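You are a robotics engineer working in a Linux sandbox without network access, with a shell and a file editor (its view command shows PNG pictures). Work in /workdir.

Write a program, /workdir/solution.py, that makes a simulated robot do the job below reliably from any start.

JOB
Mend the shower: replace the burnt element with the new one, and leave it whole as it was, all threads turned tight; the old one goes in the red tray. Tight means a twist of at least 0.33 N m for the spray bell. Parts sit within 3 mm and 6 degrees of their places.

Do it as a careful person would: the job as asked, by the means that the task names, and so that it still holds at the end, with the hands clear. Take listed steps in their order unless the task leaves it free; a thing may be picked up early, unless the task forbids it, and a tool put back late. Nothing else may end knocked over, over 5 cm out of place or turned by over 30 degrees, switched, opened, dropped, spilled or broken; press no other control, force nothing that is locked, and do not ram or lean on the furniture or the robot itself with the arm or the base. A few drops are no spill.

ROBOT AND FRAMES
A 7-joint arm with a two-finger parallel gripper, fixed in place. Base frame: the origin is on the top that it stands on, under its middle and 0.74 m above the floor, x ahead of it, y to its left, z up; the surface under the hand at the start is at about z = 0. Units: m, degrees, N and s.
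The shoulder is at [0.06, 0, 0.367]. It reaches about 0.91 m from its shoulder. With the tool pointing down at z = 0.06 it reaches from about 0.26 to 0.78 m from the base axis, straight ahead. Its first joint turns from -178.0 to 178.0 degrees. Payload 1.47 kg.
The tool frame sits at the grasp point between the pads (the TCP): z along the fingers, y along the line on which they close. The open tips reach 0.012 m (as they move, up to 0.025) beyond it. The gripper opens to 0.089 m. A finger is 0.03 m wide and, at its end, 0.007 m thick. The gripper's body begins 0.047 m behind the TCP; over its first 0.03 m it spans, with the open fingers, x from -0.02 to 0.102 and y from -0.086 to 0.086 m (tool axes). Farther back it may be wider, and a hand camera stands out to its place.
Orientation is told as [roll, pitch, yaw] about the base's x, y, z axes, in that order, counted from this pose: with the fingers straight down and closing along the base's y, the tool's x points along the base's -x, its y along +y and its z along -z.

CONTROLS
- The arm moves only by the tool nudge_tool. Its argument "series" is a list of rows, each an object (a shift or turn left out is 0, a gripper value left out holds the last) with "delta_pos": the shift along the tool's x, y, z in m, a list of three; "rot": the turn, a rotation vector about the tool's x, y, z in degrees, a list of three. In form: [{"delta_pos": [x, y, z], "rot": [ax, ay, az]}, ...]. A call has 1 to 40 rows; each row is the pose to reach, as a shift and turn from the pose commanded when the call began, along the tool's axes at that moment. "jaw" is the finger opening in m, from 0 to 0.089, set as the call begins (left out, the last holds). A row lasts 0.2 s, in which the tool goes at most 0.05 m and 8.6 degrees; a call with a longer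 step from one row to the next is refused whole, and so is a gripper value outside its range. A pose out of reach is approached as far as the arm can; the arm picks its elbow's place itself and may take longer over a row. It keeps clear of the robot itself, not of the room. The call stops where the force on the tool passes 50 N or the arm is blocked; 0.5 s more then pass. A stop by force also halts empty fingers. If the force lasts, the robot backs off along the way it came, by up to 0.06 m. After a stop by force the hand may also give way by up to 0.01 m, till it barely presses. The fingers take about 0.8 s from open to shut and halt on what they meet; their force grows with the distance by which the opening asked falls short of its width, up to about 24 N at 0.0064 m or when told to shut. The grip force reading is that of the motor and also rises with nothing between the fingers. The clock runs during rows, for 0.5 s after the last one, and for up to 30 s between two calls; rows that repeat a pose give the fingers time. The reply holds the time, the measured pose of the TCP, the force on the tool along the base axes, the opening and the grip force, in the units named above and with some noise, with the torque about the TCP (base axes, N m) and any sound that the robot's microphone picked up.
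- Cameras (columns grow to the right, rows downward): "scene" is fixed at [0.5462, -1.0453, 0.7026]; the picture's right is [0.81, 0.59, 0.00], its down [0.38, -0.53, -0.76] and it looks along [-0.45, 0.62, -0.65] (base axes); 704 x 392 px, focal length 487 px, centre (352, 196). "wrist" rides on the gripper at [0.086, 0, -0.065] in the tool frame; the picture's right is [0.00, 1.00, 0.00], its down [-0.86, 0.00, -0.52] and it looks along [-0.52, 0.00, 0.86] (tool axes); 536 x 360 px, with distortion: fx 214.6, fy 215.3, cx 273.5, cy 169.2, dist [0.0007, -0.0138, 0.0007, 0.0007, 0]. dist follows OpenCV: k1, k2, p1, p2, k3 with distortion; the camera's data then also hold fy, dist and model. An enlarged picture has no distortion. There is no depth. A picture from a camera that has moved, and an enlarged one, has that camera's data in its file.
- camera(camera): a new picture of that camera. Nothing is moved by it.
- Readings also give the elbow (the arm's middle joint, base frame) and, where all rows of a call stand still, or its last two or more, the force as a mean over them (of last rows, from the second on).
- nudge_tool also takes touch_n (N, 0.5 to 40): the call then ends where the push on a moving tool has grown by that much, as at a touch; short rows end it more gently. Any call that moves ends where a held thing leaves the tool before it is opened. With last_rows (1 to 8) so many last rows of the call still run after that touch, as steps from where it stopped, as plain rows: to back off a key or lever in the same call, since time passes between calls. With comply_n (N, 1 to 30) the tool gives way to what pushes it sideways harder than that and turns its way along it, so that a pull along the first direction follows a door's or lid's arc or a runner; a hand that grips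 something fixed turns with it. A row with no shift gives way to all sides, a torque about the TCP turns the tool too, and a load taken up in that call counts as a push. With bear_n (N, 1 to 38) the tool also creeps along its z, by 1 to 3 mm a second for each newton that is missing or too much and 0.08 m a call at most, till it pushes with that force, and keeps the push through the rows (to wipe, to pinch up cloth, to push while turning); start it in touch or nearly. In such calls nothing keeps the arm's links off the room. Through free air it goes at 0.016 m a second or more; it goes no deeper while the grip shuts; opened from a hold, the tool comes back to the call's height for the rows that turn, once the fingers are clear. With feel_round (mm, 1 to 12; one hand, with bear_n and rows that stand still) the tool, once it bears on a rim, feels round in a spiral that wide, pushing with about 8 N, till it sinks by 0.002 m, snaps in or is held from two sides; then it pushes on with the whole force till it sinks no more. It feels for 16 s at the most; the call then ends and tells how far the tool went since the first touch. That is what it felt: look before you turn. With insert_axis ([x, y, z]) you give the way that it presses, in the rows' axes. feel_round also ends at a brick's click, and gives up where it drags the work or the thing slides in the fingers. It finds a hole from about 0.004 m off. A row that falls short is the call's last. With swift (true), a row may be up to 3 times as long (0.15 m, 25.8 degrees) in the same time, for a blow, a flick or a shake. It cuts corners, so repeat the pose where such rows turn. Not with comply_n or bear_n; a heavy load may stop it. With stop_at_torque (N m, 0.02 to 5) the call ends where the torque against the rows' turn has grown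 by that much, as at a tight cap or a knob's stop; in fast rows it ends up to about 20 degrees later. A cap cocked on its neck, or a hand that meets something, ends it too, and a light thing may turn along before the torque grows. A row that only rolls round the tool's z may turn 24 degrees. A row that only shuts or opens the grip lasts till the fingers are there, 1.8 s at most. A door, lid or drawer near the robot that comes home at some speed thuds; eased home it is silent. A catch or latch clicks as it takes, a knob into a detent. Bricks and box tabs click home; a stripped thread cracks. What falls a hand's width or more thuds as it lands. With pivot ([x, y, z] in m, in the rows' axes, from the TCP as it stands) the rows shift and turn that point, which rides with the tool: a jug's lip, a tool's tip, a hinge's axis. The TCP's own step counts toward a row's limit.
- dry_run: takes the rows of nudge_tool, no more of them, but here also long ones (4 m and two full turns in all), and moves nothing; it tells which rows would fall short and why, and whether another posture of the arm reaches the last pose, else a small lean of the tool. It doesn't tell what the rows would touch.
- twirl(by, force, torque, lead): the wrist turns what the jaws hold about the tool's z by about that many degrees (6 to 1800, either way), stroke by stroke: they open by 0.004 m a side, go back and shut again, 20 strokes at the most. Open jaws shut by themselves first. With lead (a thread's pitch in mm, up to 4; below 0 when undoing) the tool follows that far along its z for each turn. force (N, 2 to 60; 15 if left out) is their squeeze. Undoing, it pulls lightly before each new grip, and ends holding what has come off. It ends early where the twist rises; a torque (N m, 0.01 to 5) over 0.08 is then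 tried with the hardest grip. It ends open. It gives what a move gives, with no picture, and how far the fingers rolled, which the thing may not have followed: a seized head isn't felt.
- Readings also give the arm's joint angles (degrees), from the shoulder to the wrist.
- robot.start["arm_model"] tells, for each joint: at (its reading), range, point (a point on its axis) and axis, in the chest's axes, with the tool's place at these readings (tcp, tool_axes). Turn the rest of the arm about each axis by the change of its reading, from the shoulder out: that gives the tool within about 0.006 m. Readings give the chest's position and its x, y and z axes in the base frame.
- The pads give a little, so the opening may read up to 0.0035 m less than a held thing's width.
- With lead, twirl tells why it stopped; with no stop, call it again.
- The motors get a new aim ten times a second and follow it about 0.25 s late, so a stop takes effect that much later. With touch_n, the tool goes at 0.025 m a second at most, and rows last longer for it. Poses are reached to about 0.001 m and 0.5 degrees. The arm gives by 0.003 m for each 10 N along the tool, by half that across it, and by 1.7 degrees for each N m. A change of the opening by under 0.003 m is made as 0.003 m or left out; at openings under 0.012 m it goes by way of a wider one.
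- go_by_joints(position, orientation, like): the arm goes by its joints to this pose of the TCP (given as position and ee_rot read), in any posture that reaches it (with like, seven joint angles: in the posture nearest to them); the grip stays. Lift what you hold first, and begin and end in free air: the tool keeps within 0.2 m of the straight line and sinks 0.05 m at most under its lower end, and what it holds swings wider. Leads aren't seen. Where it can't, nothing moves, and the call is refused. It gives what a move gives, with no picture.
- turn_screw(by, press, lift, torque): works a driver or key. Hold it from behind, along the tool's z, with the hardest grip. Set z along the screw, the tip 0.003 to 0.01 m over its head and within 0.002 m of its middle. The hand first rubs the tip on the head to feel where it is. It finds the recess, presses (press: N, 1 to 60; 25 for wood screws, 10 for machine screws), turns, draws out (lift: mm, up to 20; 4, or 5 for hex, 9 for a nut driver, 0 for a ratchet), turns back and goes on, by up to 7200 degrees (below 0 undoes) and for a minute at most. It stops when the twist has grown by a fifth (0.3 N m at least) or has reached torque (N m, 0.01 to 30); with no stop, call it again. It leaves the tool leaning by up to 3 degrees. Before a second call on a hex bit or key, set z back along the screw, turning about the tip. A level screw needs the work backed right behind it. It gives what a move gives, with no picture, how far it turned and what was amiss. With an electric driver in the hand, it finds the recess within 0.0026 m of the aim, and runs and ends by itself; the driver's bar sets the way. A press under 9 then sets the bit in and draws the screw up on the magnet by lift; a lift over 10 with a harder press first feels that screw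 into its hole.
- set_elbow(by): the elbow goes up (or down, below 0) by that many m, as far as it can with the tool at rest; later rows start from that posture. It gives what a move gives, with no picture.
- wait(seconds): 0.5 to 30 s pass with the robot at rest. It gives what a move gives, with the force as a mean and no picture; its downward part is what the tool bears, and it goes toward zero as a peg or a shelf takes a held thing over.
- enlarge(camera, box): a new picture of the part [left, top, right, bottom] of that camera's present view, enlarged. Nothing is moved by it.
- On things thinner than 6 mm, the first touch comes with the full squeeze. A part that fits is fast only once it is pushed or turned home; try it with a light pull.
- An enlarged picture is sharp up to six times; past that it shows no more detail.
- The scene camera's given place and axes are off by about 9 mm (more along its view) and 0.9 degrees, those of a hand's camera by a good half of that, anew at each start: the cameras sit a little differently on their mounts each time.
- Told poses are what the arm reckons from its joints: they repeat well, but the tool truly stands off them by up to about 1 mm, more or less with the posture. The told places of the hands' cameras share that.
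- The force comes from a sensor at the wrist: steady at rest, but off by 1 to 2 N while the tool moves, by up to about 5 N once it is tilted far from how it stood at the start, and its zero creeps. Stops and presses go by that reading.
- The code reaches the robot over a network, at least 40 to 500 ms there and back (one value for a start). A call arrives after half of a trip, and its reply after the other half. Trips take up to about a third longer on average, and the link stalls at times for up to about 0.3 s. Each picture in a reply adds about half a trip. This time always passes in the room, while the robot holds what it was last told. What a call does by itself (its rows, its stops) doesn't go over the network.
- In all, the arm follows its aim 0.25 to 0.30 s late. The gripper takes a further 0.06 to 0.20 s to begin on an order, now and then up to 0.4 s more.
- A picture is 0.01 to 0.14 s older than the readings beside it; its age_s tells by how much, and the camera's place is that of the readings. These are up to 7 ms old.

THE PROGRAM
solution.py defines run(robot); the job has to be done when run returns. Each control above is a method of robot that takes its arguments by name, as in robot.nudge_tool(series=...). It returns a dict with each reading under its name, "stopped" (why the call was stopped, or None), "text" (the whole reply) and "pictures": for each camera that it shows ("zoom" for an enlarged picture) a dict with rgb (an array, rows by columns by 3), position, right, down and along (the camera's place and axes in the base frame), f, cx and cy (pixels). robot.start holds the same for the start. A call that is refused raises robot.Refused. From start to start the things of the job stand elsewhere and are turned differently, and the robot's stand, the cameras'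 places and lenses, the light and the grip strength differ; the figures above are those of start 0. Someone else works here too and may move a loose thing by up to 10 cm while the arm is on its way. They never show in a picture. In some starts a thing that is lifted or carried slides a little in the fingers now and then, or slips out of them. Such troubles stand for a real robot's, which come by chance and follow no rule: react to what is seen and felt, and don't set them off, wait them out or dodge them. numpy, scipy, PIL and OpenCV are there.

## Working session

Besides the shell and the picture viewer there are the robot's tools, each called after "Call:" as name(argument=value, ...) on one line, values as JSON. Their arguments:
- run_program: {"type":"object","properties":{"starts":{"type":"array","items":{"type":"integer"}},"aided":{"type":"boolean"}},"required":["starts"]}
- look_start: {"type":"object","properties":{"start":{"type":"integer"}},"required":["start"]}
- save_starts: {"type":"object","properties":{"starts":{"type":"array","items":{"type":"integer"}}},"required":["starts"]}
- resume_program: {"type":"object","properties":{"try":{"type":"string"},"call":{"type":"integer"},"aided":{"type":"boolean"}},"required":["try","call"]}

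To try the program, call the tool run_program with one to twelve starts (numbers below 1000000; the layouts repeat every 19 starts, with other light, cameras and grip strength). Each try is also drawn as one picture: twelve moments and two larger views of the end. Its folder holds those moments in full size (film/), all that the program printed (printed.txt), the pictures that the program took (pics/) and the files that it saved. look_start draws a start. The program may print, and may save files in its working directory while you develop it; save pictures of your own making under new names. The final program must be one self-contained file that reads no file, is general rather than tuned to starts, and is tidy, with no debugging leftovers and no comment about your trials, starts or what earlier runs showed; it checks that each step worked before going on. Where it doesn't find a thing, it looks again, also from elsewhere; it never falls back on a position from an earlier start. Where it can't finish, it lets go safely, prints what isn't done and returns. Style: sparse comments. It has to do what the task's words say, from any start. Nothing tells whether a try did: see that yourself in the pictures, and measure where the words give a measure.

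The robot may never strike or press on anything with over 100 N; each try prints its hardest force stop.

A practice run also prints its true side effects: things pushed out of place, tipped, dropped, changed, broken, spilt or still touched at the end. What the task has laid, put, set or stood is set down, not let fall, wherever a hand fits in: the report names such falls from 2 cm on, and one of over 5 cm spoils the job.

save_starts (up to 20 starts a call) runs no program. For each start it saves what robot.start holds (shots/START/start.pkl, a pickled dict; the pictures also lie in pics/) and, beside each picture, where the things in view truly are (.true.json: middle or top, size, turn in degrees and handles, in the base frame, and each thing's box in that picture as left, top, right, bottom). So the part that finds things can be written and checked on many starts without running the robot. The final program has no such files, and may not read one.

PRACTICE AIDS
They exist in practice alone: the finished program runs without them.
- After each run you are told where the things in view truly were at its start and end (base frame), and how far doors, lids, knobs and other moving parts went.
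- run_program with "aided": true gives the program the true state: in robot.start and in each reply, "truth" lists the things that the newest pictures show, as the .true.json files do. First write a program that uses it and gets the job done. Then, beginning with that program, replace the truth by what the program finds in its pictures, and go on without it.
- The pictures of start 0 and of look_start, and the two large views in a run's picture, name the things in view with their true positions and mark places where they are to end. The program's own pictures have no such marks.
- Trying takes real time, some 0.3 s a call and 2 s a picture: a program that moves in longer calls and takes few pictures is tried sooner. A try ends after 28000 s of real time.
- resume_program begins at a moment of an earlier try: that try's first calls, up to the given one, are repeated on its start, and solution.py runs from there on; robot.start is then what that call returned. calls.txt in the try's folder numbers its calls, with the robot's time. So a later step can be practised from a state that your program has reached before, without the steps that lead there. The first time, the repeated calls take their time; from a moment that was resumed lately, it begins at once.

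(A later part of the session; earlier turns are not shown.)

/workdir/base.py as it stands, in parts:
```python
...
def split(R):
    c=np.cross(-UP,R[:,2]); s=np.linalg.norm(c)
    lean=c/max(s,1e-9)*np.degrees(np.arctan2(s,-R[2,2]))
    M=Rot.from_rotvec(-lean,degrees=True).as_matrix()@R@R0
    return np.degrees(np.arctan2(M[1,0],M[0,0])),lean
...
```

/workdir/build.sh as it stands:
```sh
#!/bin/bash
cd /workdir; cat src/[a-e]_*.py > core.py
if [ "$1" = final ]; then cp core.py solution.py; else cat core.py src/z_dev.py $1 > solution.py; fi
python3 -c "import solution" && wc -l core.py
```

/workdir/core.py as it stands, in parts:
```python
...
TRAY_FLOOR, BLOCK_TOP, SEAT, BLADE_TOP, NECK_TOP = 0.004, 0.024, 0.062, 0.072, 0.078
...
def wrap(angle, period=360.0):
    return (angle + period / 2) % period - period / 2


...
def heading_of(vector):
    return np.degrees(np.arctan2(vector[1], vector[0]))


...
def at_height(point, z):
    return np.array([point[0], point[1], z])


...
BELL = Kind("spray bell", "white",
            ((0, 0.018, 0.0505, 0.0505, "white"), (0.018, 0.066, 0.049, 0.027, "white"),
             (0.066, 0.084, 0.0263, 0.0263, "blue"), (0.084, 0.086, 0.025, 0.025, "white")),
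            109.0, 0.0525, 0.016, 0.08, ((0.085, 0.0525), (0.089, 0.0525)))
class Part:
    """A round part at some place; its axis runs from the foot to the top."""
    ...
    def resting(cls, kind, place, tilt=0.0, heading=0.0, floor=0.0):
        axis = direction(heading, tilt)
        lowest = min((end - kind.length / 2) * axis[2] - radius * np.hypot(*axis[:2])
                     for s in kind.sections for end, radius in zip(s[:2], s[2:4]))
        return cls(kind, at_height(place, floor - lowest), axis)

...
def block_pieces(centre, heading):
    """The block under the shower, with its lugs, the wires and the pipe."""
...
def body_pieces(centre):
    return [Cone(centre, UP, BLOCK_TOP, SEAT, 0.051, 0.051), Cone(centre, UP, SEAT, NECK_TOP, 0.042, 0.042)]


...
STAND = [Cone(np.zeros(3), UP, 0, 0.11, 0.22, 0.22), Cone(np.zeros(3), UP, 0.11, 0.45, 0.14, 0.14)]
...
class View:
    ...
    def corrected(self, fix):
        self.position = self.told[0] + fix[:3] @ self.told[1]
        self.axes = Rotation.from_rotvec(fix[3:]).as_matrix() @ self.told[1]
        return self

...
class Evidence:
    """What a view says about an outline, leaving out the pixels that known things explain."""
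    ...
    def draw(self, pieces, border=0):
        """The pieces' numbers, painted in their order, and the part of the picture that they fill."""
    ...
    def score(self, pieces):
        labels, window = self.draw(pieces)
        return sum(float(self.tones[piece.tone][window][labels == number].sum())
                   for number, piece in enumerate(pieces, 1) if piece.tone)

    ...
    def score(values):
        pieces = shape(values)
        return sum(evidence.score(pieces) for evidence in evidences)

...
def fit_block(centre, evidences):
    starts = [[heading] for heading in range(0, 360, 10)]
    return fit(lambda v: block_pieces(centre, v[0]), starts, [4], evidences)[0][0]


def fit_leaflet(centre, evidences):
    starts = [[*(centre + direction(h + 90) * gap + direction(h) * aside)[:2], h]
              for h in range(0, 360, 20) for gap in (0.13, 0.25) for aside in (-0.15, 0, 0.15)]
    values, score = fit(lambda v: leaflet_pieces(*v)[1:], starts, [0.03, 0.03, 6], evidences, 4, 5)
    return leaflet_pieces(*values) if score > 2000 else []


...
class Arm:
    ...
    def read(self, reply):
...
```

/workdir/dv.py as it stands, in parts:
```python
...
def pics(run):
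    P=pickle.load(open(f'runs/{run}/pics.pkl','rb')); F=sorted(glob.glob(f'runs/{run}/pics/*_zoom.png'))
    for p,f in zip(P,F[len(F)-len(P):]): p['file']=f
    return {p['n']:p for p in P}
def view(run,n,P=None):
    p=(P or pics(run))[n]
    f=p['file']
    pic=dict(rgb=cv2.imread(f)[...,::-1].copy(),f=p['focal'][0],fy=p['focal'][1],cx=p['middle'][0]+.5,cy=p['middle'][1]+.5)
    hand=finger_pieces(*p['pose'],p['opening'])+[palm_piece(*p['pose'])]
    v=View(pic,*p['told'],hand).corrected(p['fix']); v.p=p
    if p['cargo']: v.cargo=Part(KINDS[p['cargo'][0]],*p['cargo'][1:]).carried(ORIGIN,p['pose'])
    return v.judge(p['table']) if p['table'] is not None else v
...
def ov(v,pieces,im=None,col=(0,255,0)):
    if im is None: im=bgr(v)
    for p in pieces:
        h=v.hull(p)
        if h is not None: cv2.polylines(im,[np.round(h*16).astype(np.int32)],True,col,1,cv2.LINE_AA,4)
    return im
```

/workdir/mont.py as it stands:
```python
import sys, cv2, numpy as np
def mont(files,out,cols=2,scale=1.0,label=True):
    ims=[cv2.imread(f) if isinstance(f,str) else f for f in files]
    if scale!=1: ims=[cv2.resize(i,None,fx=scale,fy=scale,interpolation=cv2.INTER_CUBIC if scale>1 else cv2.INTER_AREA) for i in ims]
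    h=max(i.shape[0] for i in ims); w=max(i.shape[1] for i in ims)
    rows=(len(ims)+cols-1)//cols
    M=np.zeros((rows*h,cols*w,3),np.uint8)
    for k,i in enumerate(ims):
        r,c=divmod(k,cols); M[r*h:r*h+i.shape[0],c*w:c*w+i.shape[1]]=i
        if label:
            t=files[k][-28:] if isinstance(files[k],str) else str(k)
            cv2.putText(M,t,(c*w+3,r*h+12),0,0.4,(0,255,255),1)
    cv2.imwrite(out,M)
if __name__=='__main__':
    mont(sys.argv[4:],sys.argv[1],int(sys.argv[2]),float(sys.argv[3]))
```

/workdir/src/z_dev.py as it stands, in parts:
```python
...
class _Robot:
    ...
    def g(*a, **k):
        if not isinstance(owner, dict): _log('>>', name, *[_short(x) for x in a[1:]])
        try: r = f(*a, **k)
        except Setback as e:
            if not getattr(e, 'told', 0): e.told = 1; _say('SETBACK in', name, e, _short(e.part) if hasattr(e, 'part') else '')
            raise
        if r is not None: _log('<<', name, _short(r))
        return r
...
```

```bash
cd /workdir && sed -n 1,360p src/e_job.py
```

```text
# ---------------------------------------------------------------- grasps

@dataclass
class Grasp:
    pose: tuple
    width: float
    cost: float
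    opening: float = 0.0
    then: tuple = None

    def __post_init__(self):
        self.opening = self.opening or min(self.width + 0.02, OPEN)

    def backed(self, distance):
        return self.pose[0] - distance * self.pose[1][:, 2], self.pose[1]

    def near(self, other):
        return apart(self.pose[0], other.pose[0]) < 0.008 and angle_between(self.pose[1], other.pose[1]) < 6


def pinch(tips, axes, width):
    """The pose that puts the middle between the fingertips at a point."""
    return tips - tip_reach(width) * axes[:, 2], axes


def leaning(point, heading, lean):
    """Fingers down, but swung away from the robot by lean to reach farther."""
    return turned(direction(outward(point) - 90), lean) @ tool_axes(heading)


def top_grasp(part, heading, opening=0.0):
    kind = part.kind
    return Grasp(pinch(part.top - kind.grip_depth * UP, tool_axes(heading), kind.width), kind.width, 0.0, opening)


def standing_grasps(part):
    return [top_grasp(part, outward(part.centre) + spin) for spin in range(-120, 121, 30)]


def loose_grasps(part):
    """Ways to take a part as it lies or stands, to put it down the same way up."""
    kind, heading = part.kind, heading_of(part.axis)
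    if 30 < part.tilt < 150:
        ways = [(part.foot + part.axis * height, heading + turn, width, 0.15 * rank)
                for rank, (height, width) in enumerate(kind.holds) for turn in (0, 180)]
        if kind is not BELL:
            ways += [(part.centre + direction(heading + 90) * shift, heading + turn, kind.length, 0.7 + 40 * abs(shift))
                     for shift in (-0.006, 0, 0.006) for turn in (90, 270)]
    else:
        point = part.centre + (kind.length / 2 - kind.grip_depth + 0.011) * UP
        width = kind.width if part.tilt < 30 else 2 * kind.radius
        ways = [(point, outward(point) + spin, width, 0.0) for spin in range(-150, 151, 30)]
    for (point, camera, width, cost), pitch, roll, gap in itertools.product(
            ways, (0, -15, 15, -30, 30), (0, -10, 10), (0.02, 0.009)):
        axes = tool_axes(camera, pitch, roll)
        lowest = 0.0035 + 0.015 * abs(axes[2, 0]) + (width + gap + 0.014) / 2 * abs(axes[2, 1])
        depth = min(0.011, (point[2] - lowest) / -axes[2, 2])
        if depth > 0.002 and width + gap < OPEN:
            yield Grasp(pinch(point + depth * axes[:, 2], axes, width), width,
                        cost + abs(pitch) / 30 + abs(roll) / 10 + 30 * (0.02 - gap), width + gap)


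def turning_grasps(part):
    """Slanting grasps from which a turn of the wrist stands a lying part up, or lays an upturned one down."""
    kind = part.kind
    lying = part.tilt < 150
    turn = part.tilt if lying else 180 - kind.lying_tilt
    pitch = turn / 2 + 7
    for heading in [heading_of(part.axis) + 180] if lying else outward(part.centre) + np.arange(-90, 91, 45):
        axes = tool_axes(heading, pitch)
        tips = part.foot + part.axis * kind.waist
        tips = tips + axes[:, 2] * np.clip((tips[2] - 0.0155) / -axes[2, 2], -0.02, 0.008 * lying)
        start = pinch(tips, axes, kind.width)
        end = pinch(tips, tool_axes(heading, pitch - turn), kind.width)
        moved = part.carried(start, end)
        landed = Part.resting(kind, moved.centre, moved.tilt, heading_of(moved.axis))
        if abs(spin_of(*start)) < 112:
            yield Grasp(start, kind.width, 0.0, then=(end[0] + landed.centre - moved.centre, end[1]))


# ---------------------------------------------------------------- the workbench

class Bench:
    """What stands where, and the moves that any part needs."""

    MAP = np.stack(np.meshgrid(*[np.arange(-1, 1, 0.01)] * 2, [0.0]), -1)[:, :, 0]

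    def __init__(self, robot):
        self.arm = Arm(robot)
        self.shower, self.tray = None, None
        self.fixed, self.parts = [], {}
        self.bare = np.zeros(self.MAP.shape[:2], bool)
        self.closeup = None

    def known(self, *without):
        things = [thing for thing in (self.tray, *self.parts.values()) if thing and thing not in without]
        return self.fixed + [piece for thing in things for piece in thing.pieces]

    def evidence(self, view, *without):
        """The view less the known things; block and tray stay in, since parts may lie on them."""
        pieces = [piece for piece in self.known(*without) if piece.tone not in ("tan", "red")]
        return Evidence(view, pieces + STAND + (self.arm.held().pieces if self.arm.cargo else []))

    def floor_at(self, place):
        floors = {"tan": BLOCK_TOP, "red": TRAY_FLOOR}
        return next((floors[piece.tone] for piece in self.known()
                     if piece.tone in floors and piece.distance(at_height(place, 0.011)) < -0.004), 0.0)

    def on_shower(self, part):
        return apart(part.centre, self.shower) < 0.04

    def note(self, seen):
        """Takes a part's new pose as known. The cover's ends look alike, so it keeps its sense."""
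        if seen.kind is COVER and seen.axis @ self.parts.get(COVER, seen).axis < 0:
            seen = seen.flipped()
        self.parts[seen.kind] = seen
        return seen

    def note_bare_table(self, view):
        u, v = np.moveaxis(view.project(self.MAP).astype(np.float32), -1, 0)
        table = np.float32((view.tones["table"] > 0) & self.evidence(view).open)
        self.bare |= (cv2.remap(table, u, v, cv2.INTER_LINEAR) > 0.9) & (view.depth(self.MAP) > 0.05)

    def note_moved_parts(self, view):
        for kind, part in list(self.parts.items()):
            evidence = self.evidence(view, part)
            if not self.on_shower(part) and evidence.match(part.seen_from(view), kind.tone) < 0.2:
                moved = [seen for seen, match in spot_parts(kind, evidence, part.centre, 0.14) if match > 0.6]
                self.note(moved[0] if moved else part)

    def spots(self, radius, cost):
        """Places on the bare table with room round them, the cheapest first."""
        bare = cv2.morphologyEx(np.uint8(self.bare), cv2.MORPH_CLOSE, np.ones((3, 3)))
        room = cv2.distanceTransform(bare, cv2.DIST_L2, 5)[::2, ::2].ravel() * 0.01
        places = self.MAP[::2, ::2].reshape(-1, 3)
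        reach = np.hypot(*(places - SHOULDER)[:, :2].T)
        room = np.minimum(room, distance_to(self.known() + STAND, places + 0.01 * UP)) - radius
        usable = (room > 0.035) & (reach > 0.33) & (reach < 0.66)
        crowding = 3 * np.maximum(0.075 - room, 0) + 2 * np.maximum(0.45 - reach, 0)
        return places[usable][np.argsort([cost(place) for place in places[usable]] + crowding[usable])]

    def travel(self, pose):
        """Up, across at the lowest clear height, and down."""
        arm, obstacles = self.arm, self.known()
        if not arm.cargo:
            arm.unwind()
        lowest = max(arm.aim[0][2], pose[0][2])
        for height in np.arange(lowest, max(lowest, 0.42) + 0.005, 0.01):
            above = at_height(arm.aim[0], height), arm.aim[1]
            across = path(above, (at_height(pose[0], height), pose[1]), 0.03, spin=arm.spin)
            gaps = (clearance(p, arm.opening, obstacles, arm.held(p)) for p in across)
            if all(gap > 0.012 or gap == -1 for gap in gaps):
                break
        rise = path(arm.aim, above) if height > arm.aim[0][2] + 0.002 else []
        sink = path(across[-1], pose, 0.025) if height > pose[0][2] + 0.0001 else []
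        arm.follow(rise + across + sink)
        arm.raise_elbow()

    def hover(self, point, distance):
        """Goes where the wrist camera has an open view of a point; tells whether there is such a place."""
        options = []
        for spin, lean, extra in itertools.product(range(-135, 136, 45), (0, 15, 30, 45), (0, 0.06, 0.18)):
            axes = leaning(point, outward(point) + spin, lean)
            pose = point - (distance + extra) * axes[:, 2], axes
            if clearance(pose, OPEN, self.known()) > 0.015:
                sight = distance_to(self.fixed + STAND, np.linspace(point, pose[0] + axes @ EYE, 12)[1:]).min()
                options.append((lean / 40 + 6 * extra + abs(spin - self.arm.spin) / 400 + abs(spin) / 400
                                - 40 * min(sight, 0.04), pose))
        if options:
            self.travel(min(options, key=lambda option: option[0])[1])
            self.arm.jaw(OPEN)
        return bool(options)

    def lookouts(self, place):
        """Wide views of a place, then of the table round it."""
        ring = [at_height(place, 0) + 0.2 * direction(outward(place) + a) for a in (0, 120, 240)]
        for point, distance in [(place, 0.13), (place, 0.28)] + [(point, 0.28) for point in ring]:
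            if self.hover(point, distance):
                view = self.arm.look()
                self.note_moved_parts(view)
                self.note_bare_table(view)
                yield view

    def inspect(self, part):
        """The part's pose from a close-up, or None if it isn't there."""
        view = self.arm.look(part.centre, 2.2 * max(part.kind.length, 2 * part.kind.radius))
        self.closeup = self.evidence(view, self.parts.get(part.kind))
        seen, match = fit_part(part.kind, self.closeup, part.centre, self.floor_at(part.centre))
        return self.note(seen) if match > 0.45 else None

    def find(self, kind):
        near = self.parts[kind].centre if kind in self.parts else self.shower
        for view in self.lookouts(at_height(near, kind.length / 2)):
            for guess, _ in spot_parts(kind, self.evidence(view, self.parts.get(kind)), near)[:3]:
                if part := self.inspect(guess):
                    return part
        # The looks don't cover the top of the shower, so the next try feels there first.
        self.parts[kind] = Part.resting(kind, self.shower, floor=SEAT)
        raise Setback(f"the {kind.name} isn't found")

    def find_tray(self):
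        for view in self.lookouts(self.tray.centre if self.tray else self.shower):
            tray, match = spot_tray(self.evidence(view))
            if match > 0.5:
                self.tray = tray
                return
        raise Setback("the red tray isn't found")

    def choose(self, part, grasps, least):
        """The best of the grasps that keep the least gap from other things, or None."""
        obstacles, best = self.known(self.parts.get(part.kind)), (np.inf, None)
        for grasp in sorted(grasps, key=lambda g: g.cost):
            spin = spin_of(*grasp.pose)
            cost = grasp.cost + abs(spin) / 600 + abs(spin - self.arm.spin) / 600
            if cost >= best[0] or abs(spin) > 152:
                continue
            poses = [grasp.pose, grasp.backed(0.025), grasp.backed(0.05)]
            if grasp.then:
                poses += path(*[(p + 0.05 * UP, axes) for p, axes in (grasp.pose, grasp.then)], turn=25) + [grasp.then]
            gap = min(clearance(grasp.pose, grasp.width, obstacles),
                      *(clearance(pose, grasp.opening, obstacles) for pose in poses))
            cost += 150 * max(0.008 - gap, 0)
            if gap > least and cost < best[0] and clearance(grasp.pose, grasp.width + 0.005, part.pieces) > 0.001:
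                best = cost, grasp
        return best[1]

    def close_on(self, part, grasp):
        """From the pose before a grasp: in, shut and check."""
        arm = self.arm
        arm.jaw(grasp.opening)
        near = grasp.backed(part.kind.grip_depth + 0.008)
        arm.move(near)
        if arm.feel(grasp.pose[0] - arm.position, 6):
            raise Setback(f"the fingers met something at the {part.kind.name}")
        arm.grip(part, grasp.width)
        del self.parts[part.kind]

    def take(self, part, grasps, least=0.002):
        """Picks a loose part up, after a last look from just before it."""
        for _ in range(3):
            planned = self.choose(part, grasps(part), least)
            if planned is None:
                raise Setback(f"the hand can't get at the {part.kind.name}")
            self.travel(planned.backed(0.05))
            earlier, part = part, self.inspect(part)
            if part is None or abs(part.tilt - earlier.tilt) > 30:
                raise Setback(f"the {earlier.kind.name} is no longer where it was seen")
            if grasp := self.choose(part, filter(planned.near, grasps(part)), least / 2):
                self.close_on(part, grasp)
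                self.arm.shift(0.03 * UP, 0.012)
                return grasp
        raise Setback(f"the {part.kind.name} keeps moving")

    def let_go(self, back=0.05):
        arm = self.arm
        if arm.cargo:
            self.parts[arm.cargo.kind] = arm.held()
        arm.jaw(arm.opening + 0.018)
        arm.shift(-back * arm.aim[1][:, 2], 0.012)

    def set_down(self, pose):
        """Lowers the held part at a pose of the hand till it rests, lets go and sees how it stands."""
        arm, part = self.arm, self.arm.held(pose)
        self.travel((at_height(pose[0], max(arm.aim[0][2], pose[0][2] + 0.025)), pose[1]))
        touched = arm.feel(pose[0] - arm.aim[0] - 0.012 * UP)
        if not touched or arm.position[2] > pose[0][2] + 0.035:
            self.bare &= np.linalg.norm(self.MAP - at_height(part.centre, 0), axis=-1) > 0.03
            raise Setback(f"the place for the {part.kind.name} isn't as it was seen")
        self.let_go()
        return self.inspect(part) or self.find(part.kind)

    def pose_at(self, place, turn=0.0, lean=0.0):
        """The pose of the hand that rests the held part at a place, or None if the wrist can't turn so."""
        axes = turned(direction(outward(place) - 90), lean) @ turned(UP, turn) @ self.arm.aim[1]
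        part = self.arm.held((np.zeros(3), axes))
        rested = Part.resting(part.kind, place, part.tilt, heading_of(part.axis), self.floor_at(place))
        pose = rested.centre - part.centre, axes
        return pose if abs(spin_of(*pose)) < 150 else None

    def park(self):
        """Sets the held part down on a free spot, out of the way of the others and unturned if that can be."""
        kind = self.arm.cargo.kind

        def cost(place):
            crowding = sum(max(0.11 + kind.radius - apart(place, other.centre), 0) for other in self.parts.values())
            return apart(place, self.shower) + 3 * crowding

        for turn, place in itertools.product((0, 60, -60, 120, -120), self.spots(kind.radius, cost)[:60]):
            pose = self.pose_at(place, turn)
            if pose and clearance(pose, OPEN, self.known()) > 0.015:
                return self.set_down(pose)
        raise Setback(f"there is no room for the {kind.name}")

    def lay_out(self):
        """Lays the held part where there is room to stand it up."""
        start = self.arm.held()

        def cost(place):
            return apart(place, start.centre) + apart(place, self.shower) + 2 * abs(apart(place, SHOULDER) - 0.5)

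        for place, spin in itertools.product(self.spots(start.kind.radius, cost)[:120], (90, -90, 60, -60)):
            pose = self.pose_at(place, outward(place) + spin + 180 - heading_of(start.axis))
            if pose and clearance(pose, OPEN, self.known()) > 0.01:
                part = self.arm.held(pose)
                if self.choose(part, turning_grasps(part), 0.025):
                    return self.set_down(pose)
        raise Setback(f"there is no room to turn the {start.kind.name}")

    def upright(self, kind):
        """Finds a loose part and stands it up if need be."""
        for _ in range(6):
            part = self.find(kind)
            if part.tilt < 30:
                return part
            if self.choose(part, turning_grasps(part), 0.015):
                landing = self.take(part, turning_grasps, 0.01).then
                self.arm.shift(0.02 * UP)
                self.arm.move((landing[0] + 0.04 * UP, landing[1]))
                self.set_down(landing)
            else:
                self.take(part, loose_grasps)
                self.lay_out()
        raise Setback(f"the {kind.name} won't stand")

    def holds_fast(self):
        """Whether the part in the fingers resists a light pull."""
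        arm = self.arm
        before = min(arm.force[2], 0)
        arm.shift(0.004 * UP, rest=2)
        fast = arm.force[2] < before - 4
        if fast:
            arm.shift(-0.004 * UP)
        return fast

    def free_hand(self):
        """After a setback: puts down what is held, and backs away."""
        arm = self.arm
        if arm.cargo and not self.holds_fast():
            try:
                arm.shift(0.03 * UP, 0.012)
                self.park()
            except Slipped:
                raise
            except Setback:
                if arm.cargo:
                    arm.feel(-arm.position[2] * UP)
        if arm.cargo:
            self.let_go()
        else:
            arm.move((arm.aim[0] - 0.04 * arm.aim[1][:, 2], arm.aim[1]))

    def attempt(self, step, tries=5):
        """Runs a step till it works; returns None then, or else the last setback."""
        setback = None
        for action in [step, self.free_hand] * tries:
            try:
                action()
                if action == step:
                    return None
            except Setback as trouble:
```

```bash
cd /workdir && sed -n 361,700p src/e_job.py; cat src/z_dev.py
```

```text
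                setback = trouble if action == step else setback
                if isinstance(trouble, Slipped):
                    self.parts[trouble.part.kind] = trouble.part
        return setback


# ---------------------------------------------------------------- the job

class Repair(Bench):
    def __init__(self, robot):
        super().__init__(robot)
        self.scene = robot.start["pictures"]["scene"]
        self.tops = {}
        self.block_heading, self.contact = None, None

    def seated(self, kind, raised=0.0):
        return Part.resting(kind, self.shower, floor=SEAT + raised)

    def over_shower(self, z, spin=0.0):
        return at_height(self.shower, z), tool_axes(outward(self.shower) + spin)

    def clear_height(self):
        """The height at which the foot of a part is carried over the shower."""
        tops = [part.top[2] for part in self.parts.values() if self.on_shower(part)]
        return max([NECK_TOP, *tops]) + SLIDE + 0.015

    def shower_guesses(self):
        yield from spot_showers(Evidence(scene_view(self.scene), STAND))[:3]
        arm = self.arm
        first = outward(arm.position)
        for swing in (0, 35, 70, 105, 70, 35, 0, -35, -70, -105):
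            heading = np.clip(first + swing, -160, 160)
            arm.move((at_height(SHOULDER + 0.55 * direction(heading), 0.38), tool_axes(heading)))
            view = arm.look()
            yield from spot_showers(Evidence(view.judge(view.table_colour(view.within_reach())), STAND))[:2]

    def face_view(self, z, spin):
        """A close-up of the bell's holes, from another side if the light glares on them."""
        face = self.seated(BELL).top
        for aside in (0, 30, -30):
            self.arm.move(self.over_shower(z, spin + aside))
            view = self.arm.look(face, 0.08)
            with contextlib.suppress(Unseen):
                spray_holes(view, face)
                return view
        raise Setback("the spray holes aren't seen")

    def sight_shower(self, guess):
        """Places the shower and sets the wrist camera true on its holes; returns wide views of the bench."""
        arm, self.shower = self.arm, guess
        arm.move(self.over_shower(0.33, np.clip(arm.spin, -120, 120)))
        view = arm.look()
        arm.table = view.table_colour(view.within_reach())
        places = spot_showers(Evidence(view.judge(arm.table), STAND), [guess])
        self.shower = next((place for place in places if apart(place, guess) < 0.1), guess)
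        wide, close = [], []
        for z in (0.33, 0.185):
            for spin in np.array([120, 0, -120]) * (1 if arm.spin > 0 else -1):
                close.append(self.face_view(z, spin))
                if len(wide) < 3:
                    wide.append(arm.look())
            arm.fix, face = calibrate(close, self.seated(BELL).top, arm.fix)
            self.shower = at_height(face, 0)
        return [view.corrected(arm.fix) for view in wide]

    def survey(self):
        arm = self.arm
        arm.jaw(OPEN)
        for guess in self.shower_guesses():
            if in_reach(at_height(guess, 0.33), DOWN):
                try:
                    views = self.sight_shower(guess)
                except Setback:
                    arm.rise_to(0.33)
                else:
                    return self.map_bench(views)
        raise Setback("the shower isn't found")

    def map_bench(self, views):
        self.fixed, self.parts = body_pieces(self.shower), {kind: self.seated(kind) for kind in (BURNT, COVER, BELL)}
        self.block_heading = fit_block(self.shower, [self.evidence(view) for view in views])
        self.fixed += block_pieces(self.shower, self.block_heading)
        self.fixed += fit_leaflet(self.shower, [self.evidence(view) for view in views])
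        tray, match = max((spot_tray(self.evidence(view)) for view in views), key=lambda found: found[1])
        self.tray = tray if match > 0.5 else None
        found = [f for view in views for f in spot_parts(NEW, self.evidence(view), self.shower)[:1] if f[1] > 0.5]
        if found:
            self.parts[NEW] = max(found, key=lambda f: f[1])[0]
        for view in views:
            self.note_bare_table(view)
        if not self.tray:
            self.find_tray()
        if not found:
            self.find(NEW)

    def touch_top(self, kind, most=0.014):
        """How far above its place the fingertips feel a part's top; infinite if they feel none."""
        arm = self.arm
        level = self.seated(kind).top[2] + tip_reach(0)
        self.travel(self.over_shower(level + most + 0.003, np.clip(arm.spin, -STROKE / 2, STROKE / 2)))
        arm.jaw(0)
        return arm.position[2] - level if arm.feel(-(most + 0.007) * UP) else np.inf

    def feel_top(self, kind, most=0.014):
        raised = self.touch_top(kind, most)
        self.arm.shift(0.015 * UP)
        return raised

    def grip_seated(self, kind, raised, spin, opening=0.0):
        part = self.parts[kind] = self.seated(kind, raised)
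        grasp = top_grasp(part, outward(self.shower) + spin, opening)
        self.travel(grasp.backed(kind.grip_depth + 0.015))
        self.close_on(part, grasp)

    def regrip_bell(self, spin):
        arm = self.arm
        bell = self.parts[BELL] = self.seated(BELL, arm.held().foot[2] - SEAT)
        arm.jaw(0.068)
        arm.roll(arm.spin - spin, 23)
        arm.move(top_grasp(bell, outward(self.shower) + spin).pose)
        arm.grip(bell, BELL.width)
        del self.parts[BELL]

    def unscrew(self):
        for stroke in range(9):
            if not self.holds_fast():
                return
            if stroke:
                self.regrip_bell(-STROKE / 2)
            self.arm.roll(-STROKE, 14, LEAD)
        raise Setback("the spray bell doesn't come loose")

    def fish(self, kind):
        """Gropes for an element that has fallen into the neck, whichever way up; tells whether it is caught."""
        arm = self.arm
        for spin in (0, 60, -60):
            self.travel(self.over_shower(0.15, spin))
            arm.jaw(0.085)
            arm.feel((NECK_TOP + 0.0235 - arm.position[2]) * UP)
            arm.jaw(0)
            if 0.018 < arm.opening < 0.056:
                arm.hold(Part(kind, self.shower + NECK_TOP * UP, arm.axes[:, 0]))
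                del self.parts[kind]
                return True
            arm.jaw(0.085)
        return False

    def catch(self, kind):
        """Grips a part on the shower, in its place or where a setback has left it; tells whether it is there."""
        untouched = kind not in self.tops and kind is not NEW
        if kind in (NEW, BURNT) and not untouched:
            return self.fish(kind)
        raised = self.feel_top(kind, 0.006 if untouched else 0.055)
        if raised == np.inf:
            return False
        self.tops.setdefault(kind, raised)
        self.grip_seated(kind, raised, -STROKE / 2 * (kind is BELL), 0 if untouched else OPEN)
        return True

    def take_off(self, kind):
        """Lifts the part off the shower if it is there; tells whether it was."""
        if not (self.on_shower(self.parts[kind]) and self.catch(kind)):
            return False
        if kind is BELL:
            self.unscrew()
        self.arm.shift(0.012 * UP, 0.003)
        self.arm.shift((self.clear_height() - self.arm.held().foot[2]) * UP, 0.012)
        return True

    def set_aside(self, kind):
        if self.take_off(kind):
            self.park()
        else:
            self.find(kind)

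    def fetch(self, kind, grasps):
        """Takes a part upright from the table; one that a setback has left on the shower is put there first."""
        if self.take_off(kind):
            self.park()
        self.take(self.upright(kind), grasps)

    def tray_pose(self):
        for lean, turn in itertools.product(range(0, 46, 5), (0, 45, -45, 90, -90, 135, -135, 180)):
            pose = self.pose_at(self.tray.centre, turn, lean)
            if pose and clearance(pose, 0.045, self.known(self.tray)) > 0.01:
                return pose
        raise Setback("the red tray is out of reach")

    def into_tray(self):
        for _ in range(3):
            pose, believed = self.tray_pose(), self.tray.centre
            self.travel((pose[0] + 0.045 * UP, pose[1]))
            tray, match = spot_tray(self.evidence(self.arm.look()), [believed])
            if match < 0.3:
                break
            if apart(tray.centre, believed) < 0.015:
                return self.set_down(pose)
            self.tray = tray
        raise Setback("the red tray is no longer where it was seen")

    def burnt_out(self):
        self.find_tray()
        if not self.take_off(BURNT):
            part = self.find(BURNT)
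            if self.floor_at(part.centre) == TRAY_FLOOR:
                return
            self.take(part, loose_grasps)
        if self.floor_at(self.into_tray().centre) != TRAY_FLOOR:
            raise Setback("the burnt element doesn't lie in the tray")

    def carry_over(self, heading):
        """Brings the held part over the shower and sees how it sits in the fingers."""
        arm, axes = self.arm, tool_axes(heading)
        self.travel((at_height(self.shower, self.clear_height()) - arm.held((np.zeros(3), axes)).foot, axes))
        self.closeup = Evidence(arm.look(arm.held().centre, 0.1))
        arm.hold(fit_slide(arm.held(), self.closeup))

    def lower(self, highest):
        """Feels the held part down onto the shower till its foot is under the highest level, and lets go."""
        arm = self.arm
        for z in (NECK_TOP + 0.006, SEAT - 0.006):
            if arm.feel((at_height(self.shower, z) - arm.held().foot) * [0.5, 0.5, 1], 4):
                break
        if arm.cargo.kind is COVER and arm.held().foot[2] > SEAT + 0.035:
            arm.hold(arm.held().flipped())
            raise Setback("the cover is upside down")
        if arm.held().foot[2] > highest:
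            arm.shift(np.zeros(3), rest=2, bear_n=8, feel_round=4)
        if arm.held().foot[2] > highest:
            raise Setback(f"the {arm.cargo.kind.name} doesn't go down into its place")
        self.let_go(0.03)

    def tab_grasps(self, part):
        heading = tab_heading(part, self.closeup)
        return [top_grasp(part, heading + turn) for turn in (0, 180)]

    def read_contact(self):
        """The contact's heading; where it runs along a side of the block, that gives it more finely."""
        for spin in (0, 60, -60):
            self.travel(self.over_shower(0.125, spin))
            with contextlib.suppress(Unseen):
                heading = blade_heading(self.shower, Evidence(self.arm.look(self.shower + SEAT * UP, 0.05)))
                askew = wrap(heading - self.block_heading, 90)
                return heading - askew if abs(askew) < 6 else heading
        raise Setback("the contact in the seat isn't seen")

    def press_home(self):
        """Presses on the element's top, ever harder, till it clicks."""
        arm = self.arm
        if self.touch_top(NEW) > 0.004:
            raise Setback("the new element doesn't stand in its seat")
        for _ in range(25):
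            arm.shift(np.r_[arm.force[:2] * 0.0002, -0.002], rest=2)
            if (clicked := "snap" in arm.text) or arm.force[2] > 40:
                break
        arm.shift(arm.position - arm.aim[0] + 0.008 * UP, 0.006)
        if self.feel_top(NEW, 0.004) > self.tops[BURNT] + (0.002 if clicked else 0.0006):
            raise Setback("the new element doesn't click home")

    def element_in(self):
        if self.contact is None:
            self.contact = self.read_contact()
        self.fetch(NEW, self.tab_grasps)
        ahead = outward(self.shower)
        self.carry_over(ahead + wrap(self.contact - ahead, 180))
        with contextlib.suppress(Unseen):
            self.arm.roll(wrap(tab_heading(self.arm.held(), self.closeup) - self.contact, 180), 8)
        self.lower(SEAT + 0.0055)
        self.press_home()

    def cover_on(self):
        self.fetch(COVER, standing_grasps)
        ahead = outward(self.shower)
        self.carry_over(ahead + np.clip(wrap(self.arm.heading - ahead), -150, 150))
        self.lower(SEAT + 0.005)
        if self.feel_top(COVER) > self.tops[COVER] + 0.0015:
            raise Setback("the cover doesn't sit in its place")

    def screw_on(self):
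        for _ in range(8):
            self.arm.shift(-0.0015 * UP)
            self.arm.roll(STROKE, 8, LEAD, stop_at_torque=0.12)
            if self.arm.stopped:
                return
            self.regrip_bell(STROKE / 2)
        raise Setback("the spray bell's thread doesn't take")

    def tighten(self):
        """Turns the bell on in small steps, reading the twist after each."""
        arm = self.arm
        for _ in range(3):
            self.regrip_bell(60)
            zero, twist = arm.twist, 0.0
            for _ in range(30):
                arm.roll(2)
                twist = max(twist, arm.twist - zero)
                if twist > TWIST_WANTED:
                    break
            if twist > TWIST_ENOUGH:
                return
        raise Setback("the spray bell doesn't get tight")

    def bell_on(self):
        self.fetch(BELL, standing_grasps)
        self.carry_over(outward(self.shower) + STROKE / 2)
        self.lower(NECK_TOP - 0.002)
        raised = self.feel_top(BELL, 0.02)
        if raised > 0.013:
            raise Setback("the spray bell doesn't sit on its thread")
        self.grip_seated(BELL, raised, STROKE / 2)
        self.screw_on()
        self.tighten()
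        self.let_go(0.03)
        if self.feel_top(BELL, 0.006) > self.tops[BELL] + 0.0015:
            raise Setback("the spray bell has gone on askew")


def run(robot):
    job = Repair(robot)
    steps = {"find the shower and the parts": job.survey,
             "unscrew the spray bell": lambda: job.set_aside(BELL),
             "take off the cover": lambda: job.set_aside(COVER),
             "put the burnt element in the red tray": job.burnt_out,
             "press the new element in": job.element_in,
             "put the cover back": job.cover_on,
             "screw the spray bell on tight": job.bell_on}
    for number, step in enumerate(steps.values()):
        if setback := job.attempt(step):
            print(f"Stopped: {setback}. Not done: {', '.join(list(steps)[number:])}.")
            break
    else:
        print("The shower is mended.")
    job.attempt(lambda: job.arm.rise_to(0.3), 1)


# ================================================================ DEV
import pickle as _pickle, traceback as _tb, time as _time
np.set_printoptions(precision=4, suppress=True, linewidth=200)
_LOG = []; _PICS = []; _ST = {'n': 0, 't': 0}
def _log(*a): _LOG.append(' '.join(str(x) for x in a))
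def _say(*a): _log('##', *a); print(f"[{_ST['t']:.0f}s c{_ST['n']}]", *a)
class _Robot:
    def __init__(s, r): s.r = r; s.start = r.start; s.Refused = r.Refused; s.truth = {}
    def __getattr__(s, name):
        def call(**k):
            _ST['n'] += 1
            r = getattr(s.r, name)(**k)
            for t in r.get('truth', []) or []: s.truth[t['name']] = t
            if 'position' in r and name not in ('enlarge', 'camera'):
                _ST['t'] = r['time']
                skip = ('joints allow', 'stopped', 'elbow', 'chest', 'time', 'position', 'ee_rot', 'wrist_force', 'torque', 'opening', 'gripper_force', 'joint angles', 'mean force')
                ex = [x for x in r['text'].split('\n') if not x.startswith(skip)]
                o = {a: b for a, b in k.items() if a != 'series'}
                _log(_ST['n'], r['time'], name[:3], len(k.get('series', [])), o or '', r['position'], r['ee_rot'], 'F', r.get('mean force', r['wrist_force']), 'T', r['torque'][2], 'o', r['opening'], 'q', [int(x) for x in r['joint angles']], (r['stopped'] or '').replace('stopped in row','S').replace('the force on the tool changed by as much as was asked','touch').replace('; the commanded pose is now the measured one','')[:90], *ex)
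            else: _log(_ST['n'], name, k)
            return r
        return call
def _short(x):
    if isinstance(x, Part): return f"<{x.kind.name} {np.round(x.centre*1000,1)} t{x.tilt:.0f} h{heading_of(x.axis):.0f}>"
    if isinstance(x, Kind): return x.name
    if isinstance(x, Tray): return f"<tray {np.round(x.centre*1000)}>"
    if isinstance(x, Grasp): return f"<grasp w{x.width} o{x.opening:.3f} c{x.cost:.2f} spin{spin_of(*x.pose):.0f} lean{np.linalg.norm(lean_and_heading(x.pose[1])[0]):.0f}>"
    if isinstance(x, (float, np.floating)): return f"{x:.4f}"
    if isinstance(x, np.ndarray) and x.size <= 6: return str(x)
    if isinstance(x, (tuple, list)) and len(x) < 5: return '(' + ','.join(_short(y) for y in x) + ')'
    if isinstance(x, (int, bool, str, type(None), np.bool_)): return str(x)
    return '.'
def _trace(owner, name, loud=False):
    f = owner[name] if isinstance(owner, dict) else getattr(owner, name, None)
    if f is None: return
    def g(*a, **k):
        if not isinstance(owner, dict): _log('>>', name, *[_short(x) for x in a[1:]])
        try: r = f(*a, **k)
        except Setback as e:
            if not getattr(e, 'told', 0): e.told = 1; _say('SETBACK in', name, e, _short(e.part) if hasattr(e, 'part') else '')
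            raise
        if r is not None: _log('<<', name, _short(r))
        return r
    if isinstance(owner, dict): owner[name] = g
    else: setattr(owner, name, g)
for _n in ('fit_part', 'blade_heading', 'tab_heading', 'calibrate', 'spot_tray', 'spot_showers', 'fit_slide'):
    if _n in globals(): _trace(globals(), _n)
for _c in (Bench, Repair):
    for _n, _f in list(vars(_c).items()):
        if callable(_f) and _n not in ('__init__', 'known', 'evidence', 'note_bare_table', 'spots', 'choose', 'pose_at', 'floor_at', 'on_shower', 'clear_height', 'note_moved_parts', 'travel', 'attempt', 'seated', 'over_shower', 'lookouts', 'shower_guesses', 'standing_grasps', 'leave_top', 'note'): _trace(_c, _n)
_look = Arm.look
def _look2(s, *a, **k):
    v = _look(s, *a, **k)
    _PICS.append(dict(n=_ST['n'], told=v.told, focal=v.focal, middle=v.middle, fix=s.fix.copy(), table=s.table, pose=s.pose, opening=s.opening, cargo=s.cargo and (s.cargo.kind.name, s.cargo.centre, s.cargo.axis), truth=dict(s.robot.truth), args=a))
    return v
Arm.look = _look2
_run = run
def run(robot):
    try: _run(_Robot(robot))
    except Exception as e:
        _say('ENDED', repr(e))
        if not isinstance(e, Setback): print(_tb.format_exc()[-700:])
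    open('log.txt', 'w').write('\n'.join(_LOG)); _pickle.dump(_PICS, open('pics.pkl', 'wb'))
```

```bash
cd /workdir && cat t_lf.py ed.py lg.sh stats.py dv.py hook_survey.py; ls; ls runs | tail -40; ls runs/020_start40 runs/020_start40/pics; nproc
```

```text
from dv import *
import sys,re,glob
def setup(run):
    P=pics(run); L=open(f'runs/{run}/log.txt').read()
    m=re.findall(r'<< calibrate \(\[(.*?)\],\[(.*?)\]',L)[-1]; fix=np.array(m[0].split(),float); sh=at_height(np.array(m[1].split(),float),0)
    W=[n for n,p in P.items() if not p['args']][1:4]
    views=[view(run,n,P).corrected(fix) for n in W]
    known=body_pieces(sh)+Part.resting(BELL,sh,floor=SEAT).pieces+STAND
    bh=fit_block(sh,[Evidence(v,known) for v in views])
    known+=[p for p in block_pieces(sh,bh) if p.tone!='tan']
    t=next((p['truth']['shower leaflet'] for p in P.values() if 'shower leaflet' in p['truth']),None)
    return sh,views,[Evidence(v,known) for v in views],t
if __name__=='__main__':
  ims=[]
  for d in sorted(sum([glob.glob('runs/'+a) for a in sys.argv[1:]],[])):
    run=d[5:]; sh,views,ev,t=setup(run)
    lf=fit_leaflet(sh,ev)
    if not lf: print(run,'none'); continue
    h=heading_of(lf[1].axes[:,0]); off=(lf[1].centre-t['centre'])@lf[0].axes
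    print(run,'dh %.0f'%wrap(h-t['yaw'],180),'along %.0f across %.0f'%tuple(off[:2]*1000))
    ims.append(np.hstack([cv2.resize(ov(v,lf),(400,268)) for v in views]))
  cv2.imwrite('v/a.png',np.vstack(ims[:4]))
def sub(path, old, new, count=1):
    s=open(path).read()
    assert s.count(old)==count, (path, old, s.count(old))
    open(path,'w').write(s.replace(old,new))
G='src/a_geometry.py'; V='src/b_vision.py'; F='src/c_find.py'; A='src/d_arm.py'; J='src/e_job.py'; Z='src/z_dev.py'
#!/bin/bash
# lg.sh run from to : compact log between call numbers
awk -v a=$2 -v b=${3:-9999} '{if ($1 ~ /^[0-9]+$/) n=$1; if (n>=a && n<=b) print}' /workdir/runs/$1/log.txt | sed -e 's/, / /g' -e "s/'//g" -e 's/ nud / /' -e 's/ q \[[-0-9]* [-0-9]* \([-0-9]*\) [-0-9]* \([-0-9]*\) \([-0-9]*\) \([-0-9]*\)\]/ q \1,\2,\3,\4/' | cut -c1-${W:-190}
import sys,re,glob,pickle,numpy as np
for d in sorted(glob.glob(f'runs/{sys.argv[1]}_start*'),key=lambda s:int(s.split('start')[1])):
    L=open(d+'/log.txt').read().split('\n')
    tops=[round(float(l.split()[2])*1000,1) for l in L if l.startswith('<< touch_top')]
    fr=[l.split()[0] for l in L if 'feel_round' in l]
    snap=[re.search(r'F \[.*?, .*?, (.*?)\]',l)[1] for l in L if 'snap' in l and ' F ' in l]
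    heard=set(m for l in L for m in re.findall(r'heard: (\w+)',l))
    T=[float(re.search(r' T (\S+)',l)[1]) for l in L if ' T ' in l and ' nud ' in l]
    i=max([k for k,l in enumerate(L) if l.startswith('>> tighten')],default=None)
    tw=None
    if i:
        tw=[float(re.search(r' T (\S+)',l)[1]) for l in L[i:] if ' T ' in l and ' nud ' in l]; tw=max(tw)
    print(d[5:],'tops',tops,'round',fr,'snap',snap,heard-{'snap'},'twist',tw,'Tmin',min(T),'gbj',sum(' go_ ' in l for l in L),'strokes',sum('stop_at_torque' in l for l in L))
from core import *
import pickle,glob,json
from mont import mont
np.set_printoptions(precision=4,suppress=True,linewidth=200)
KINDS={k.name:k for k in (NEW,BURNT,COVER,BELL)}
def pics(run):
    P=pickle.load(open(f'runs/{run}/pics.pkl','rb')); F=sorted(glob.glob(f'runs/{run}/pics/*_zoom.png'))
    for p,f in zip(P,F[len(F)-len(P):]): p['file']=f
    return {p['n']:p for p in P}
def view(run,n,P=None):
    p=(P or pics(run))[n]
    f=p['file']
    pic=dict(rgb=cv2.imread(f)[...,::-1].copy(),f=p['focal'][0],fy=p['focal'][1],cx=p['middle'][0]+.5,cy=p['middle'][1]+.5)
    hand=finger_pieces(*p['pose'],p['opening'])+[palm_piece(*p['pose'])]
    v=View(pic,*p['told'],hand).corrected(p['fix']); v.p=p
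    if p['cargo']: v.cargo=Part(KINDS[p['cargo'][0]],*p['cargo'][1:]).carried(ORIGIN,p['pose'])
    return v.judge(p['table']) if p['table'] is not None else v
def g(m): return cv2.cvtColor(np.uint8((m+1)*127),cv2.COLOR_GRAY2BGR)
def bgr(v): return v.rgb[...,::-1].copy()
def ov(v,pieces,im=None,col=(0,255,0)):
    if im is None: im=bgr(v)
    for p in pieces:
        h=v.hull(p)
        if h is not None: cv2.polylines(im,[np.round(h*16).astype(np.int32)],True,col,1,cv2.LINE_AA,4)
    return im

def _run(robot):
    job = Repair(robot)
    r = job.attempt(job.survey, 2)
    if r: print('survey failed', r)
base.py
build.sh
cal.py
cal2.py
cal3.py
core.py
dv.py
ed.py
exp.py
fixes.pkl
geo.py
geo2.py
geo3.py
hook_drop.py
hook_misc.py
hook_survey.py
lg.sh
mont.py
old
pics
runs
shots
show.sh
solution.py
src
st.py
start0
stats.py
t_dims.py
t_elbow.py
t_elbow2.py
t_elbow3.py
t_find.py
t_head.py
t_leaf.py
t_leaf2.py
t_lf.py
t_moved.py
t_scene.py
t_slide.py
t_small.py
t_tabs.py
t_tones.py
v
vis.py
017_start3
017_start4
017_start5
017_start6
017_start7
017_start9
018_start0
018_start10
018_start18
018_start8
019_start10
019_start12
019_start21
019_start22
019_start24
019_start32
020_start40
020_start41
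020_start42
020_start43
020_start44
020_start45
020_start46
020_start47
020_start48
020_start49
020_start50
020_start51
021_start52
021_start53
021_start54
021_start55
021_start56
021_start57
021_start58
021_start59
021_start60
021_start61
021_start62
021_start63
runs/020_start40:
calls.txt
film
film.png
log.txt
pics
pics.pkl
printed.txt
solution.py

runs/020_start40/pics:
000_scene.json
000_scene.png
000_wrist.json
000_wrist.png
002_zoom.json
002_zoom.png
004_zoom.json
004_zoom.png
005_zoom.json
005_zoom.png
008_zoom.json
008_zoom.png
009_zoom.json
009_zoom.png
012_zoom.json
012_zoom.png
013_zoom.json
013_zoom.png
015_zoom.json
015_zoom.png
018_zoom.json
018_zoom.png
020_zoom.json
020_zoom.png
2
```

```bash
cd /workdir && cat > t_lf.py <<'EOF'
from dv import *
import sys,re,glob
def setup(run):
    P=pics(run); L=open(f'runs/{run}/log.txt').read()
    m=re.findall(r'<< calibrate \(\[(.*?)\],\[(.*?)\]',L)[-1]; fix=np.array(m[0].split(),float); sh=at_height(np.array(m[1].split(),float),0)
    n0=int(re.findall(r'^(\d+) ',L[L.rindex('>> sight_shower'):],re.M)[0])
    W=[n for n,p in P.items() if not p['args'] and n>=n0][1:4]
    views=[view(run,n,P).corrected(fix) for n in W]
    known=body_pieces(sh)+Part.resting(BELL,sh,floor=SEAT).pieces+STAND
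    bh=fit_block(sh,[Evidence(v,known) for v in views])
    known+=[p for p in block_pieces(sh,bh) if p.tone!='tan']
    T={}
    for n in sorted(P,reverse=True): T.update(P[n]['truth'])
    return sh,views,known,T,bh
def one(run):
    sh,views,known,T,bh=setup(run); ev=[Evidence(v,known) for v in views]; t=T.get('shower leaflet')
    lf=fit_leaflet(sh,ev)
    if not lf: return run+' none',None
    h=heading_of(lf[1].axes[:,0]); off=(lf[1].centre-t['centre'])@lf[0].axes
    sc=sum(e.score(lf[1:]) for e in ev); area=sum(((e.draw(lf[1:])[0]>0)&e.open[e.draw(lf[1:])[1]]).sum() for e in ev)
    return run+' dh %.0f'%wrap(h-t['yaw'],180)+' along %.0f across %.0f'%tuple(off[:2]*1000)+' score %.0f area %.0f'%(sc,area)+' dblock %.1f'%wrap(bh-t['yaw'],180),np.hstack([cv2.resize(ov(v,lf),(400,268)) for v in views])
if __name__=='__main__':
  from multiprocessing import Pool
  runs=[d[5:] for d in sorted(sum([glob.glob('runs/'+a) for a in sys.argv[1:]],[]))]
  R=Pool(2).map(one,runs)
  for r in R: print(r[0])
  cv2.imwrite('v/a.png',np.vstack([r[1] for r in R if r[1] is not None][:4]))
EOF
./build.sh hook_survey.py; time python3 t_lf.py '019*' '020*' '021*'; python3 -c "
from t_lf import *
print(setup('020_start40')[3])"
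```

```text
1493 core.py
019_start10 dh -1 along 1 across -18 score 55967 area 86536 dblock 8.0
019_start12 dh -1 along 2 across -19 score 52377 area 106155 dblock 1.0
019_start21 dh 51 along 179 across -65 score 11506 area 38115 dblock 7.0
019_start22 dh 33 along 200 across -51 score 27048 area 63517 dblock 7.5
019_start24 dh 24 along 104 across -13 score 30658 area 64405 dblock 4.0
019_start32 dh -0 along 3 across -19 score 46590 area 78498 dblock -1.5
020_start40 dh 32 along 120 across -22 score 25578 area 61138 dblock 7.5
020_start41 none
020_start42 dh -0 along -1 across -19 score 41444 area 83980 dblock 16.5
020_start43 dh -0 along 0 across -17 score 29161 area 69830 dblock 4.0
020_start44 dh -0 along 1 across -21 score 58782 area 84024 dblock -10.0
020_start45 dh 1 along -0 across -20 score 63662 area 99851 dblock 16.0
020_start46 dh 0 along 5 across -20 score 35517 area 75904 dblock -16.5
020_start47 dh -0 along -1 across -21 score 58103 area 89265 dblock -3.0
020_start48 dh 0 along -1 across -18 score 53889 area 85512 dblock 9.0
020_start49 dh 0 along -1 across -19 score 50808 area 87211 dblock -5.5
020_start50 dh 33 along 177 across -36 score 11691 area 53320 dblock 1.5
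020_start51 dh 30 along 72 across 7 score 21165 area 57445 dblock -1.0
021_start52 dh 2 along 3 across -17 score 19709 area 66948 dblock -16.5
021_start53 dh 1 along 0 across -20 score 50557 area 81305 dblock -11.5
021_start54 dh 2 along 79 across -21 score 27284 area 71592 dblock 2.0
021_start55 dh -0 along 2 across -19 score 54109 area 86615 dblock -4.0
021_start56 dh -0 along 5 across -23 score 44321 area 71974 dblock -8.0
021_start57 dh 0 along 3 across -18 score 51299 area 81698 dblock -7.0
021_start58 dh -0 along 2 across -18 score 41822 area 65883 dblock -5.0
021_start59 dh 68 along 133 across -101 score 7214 area 31055 dblock 7.0
021_start60 dh 32 along 203 across -44 score 22611 area 58328 dblock 8.0
021_start61 dh -0 along -1 across -20 score 60186 area 85768 dblock 15.5
021_start62 dh 59 along 160 across -85 score 8050 area 33547 dblock 3.5
021_start63 dh 1 along 0 across -21 score 48564 area 80961 dblock -10.0
{'new element': {'name': 'new element', 'centre': [0.186, -0.478, 0.015], 'size': [0.032, 0.032, 0.048], 'yaw': 25.0, 'tilt': 95, 'foot_top_z': [-0.003, 0.033]}, 'spray bell': {'name': 'spray bell', 'centre': [0.219, -0.346, 0.105], 'size': [0.101, 0.101, 0.086], 'yaw': -45.0, 'tilt': 0, 'foot_top_z': [0.062, 0.148]}, 'scrap tray': {'name': 'scrap tray', 'top': [0.392, -0.617, 0.004], 'size': [0.114, 0.094], 'yaw': -42.0}, 'shower leaflet': {'name': 'shower leaflet', 'centre': [0.423, -0.109, 0.133], 'size': [0.42, 0.193, 0.265], 'yaw': -52.0, 'tilt': 0, 'foot_top_z': [0.0, 0.265]}, 'red tray': {'name': 'red tray', 'centre': [0.392, -0.617, 0.011], 'size': [0.12, 0.1, 0.022], 'yaw': -42.0, 'tilt': 0, 'foot_top_z': [0.0, 0.022]}}
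real	0m15.015s
user	0m26.775s
sys	0m0.182s
```

```bash
cd /workdir && cat > t_lf2.py <<'EOF'
from t_lf import *
rows=[]
for run in sys.argv[1:]:
    sh,views,known,T,bh=setup(run); ev=[Evidence(v,known) for v in views]
    lf=fit_leaflet(sh,ev)
    rows.append(np.hstack([cv2.resize(ov(v,lf),(300,200)) for v in views]+[cv2.resize(g(e.tones['paper']),(300,200)) for e in ev]))
cv2.imwrite('v/a.png',np.vstack(rows))
EOF
python3 t_lf2.py 019_start21 020_start41 020_start50 020_start51 021_start62 021_start54
```

```text
(no output)
```

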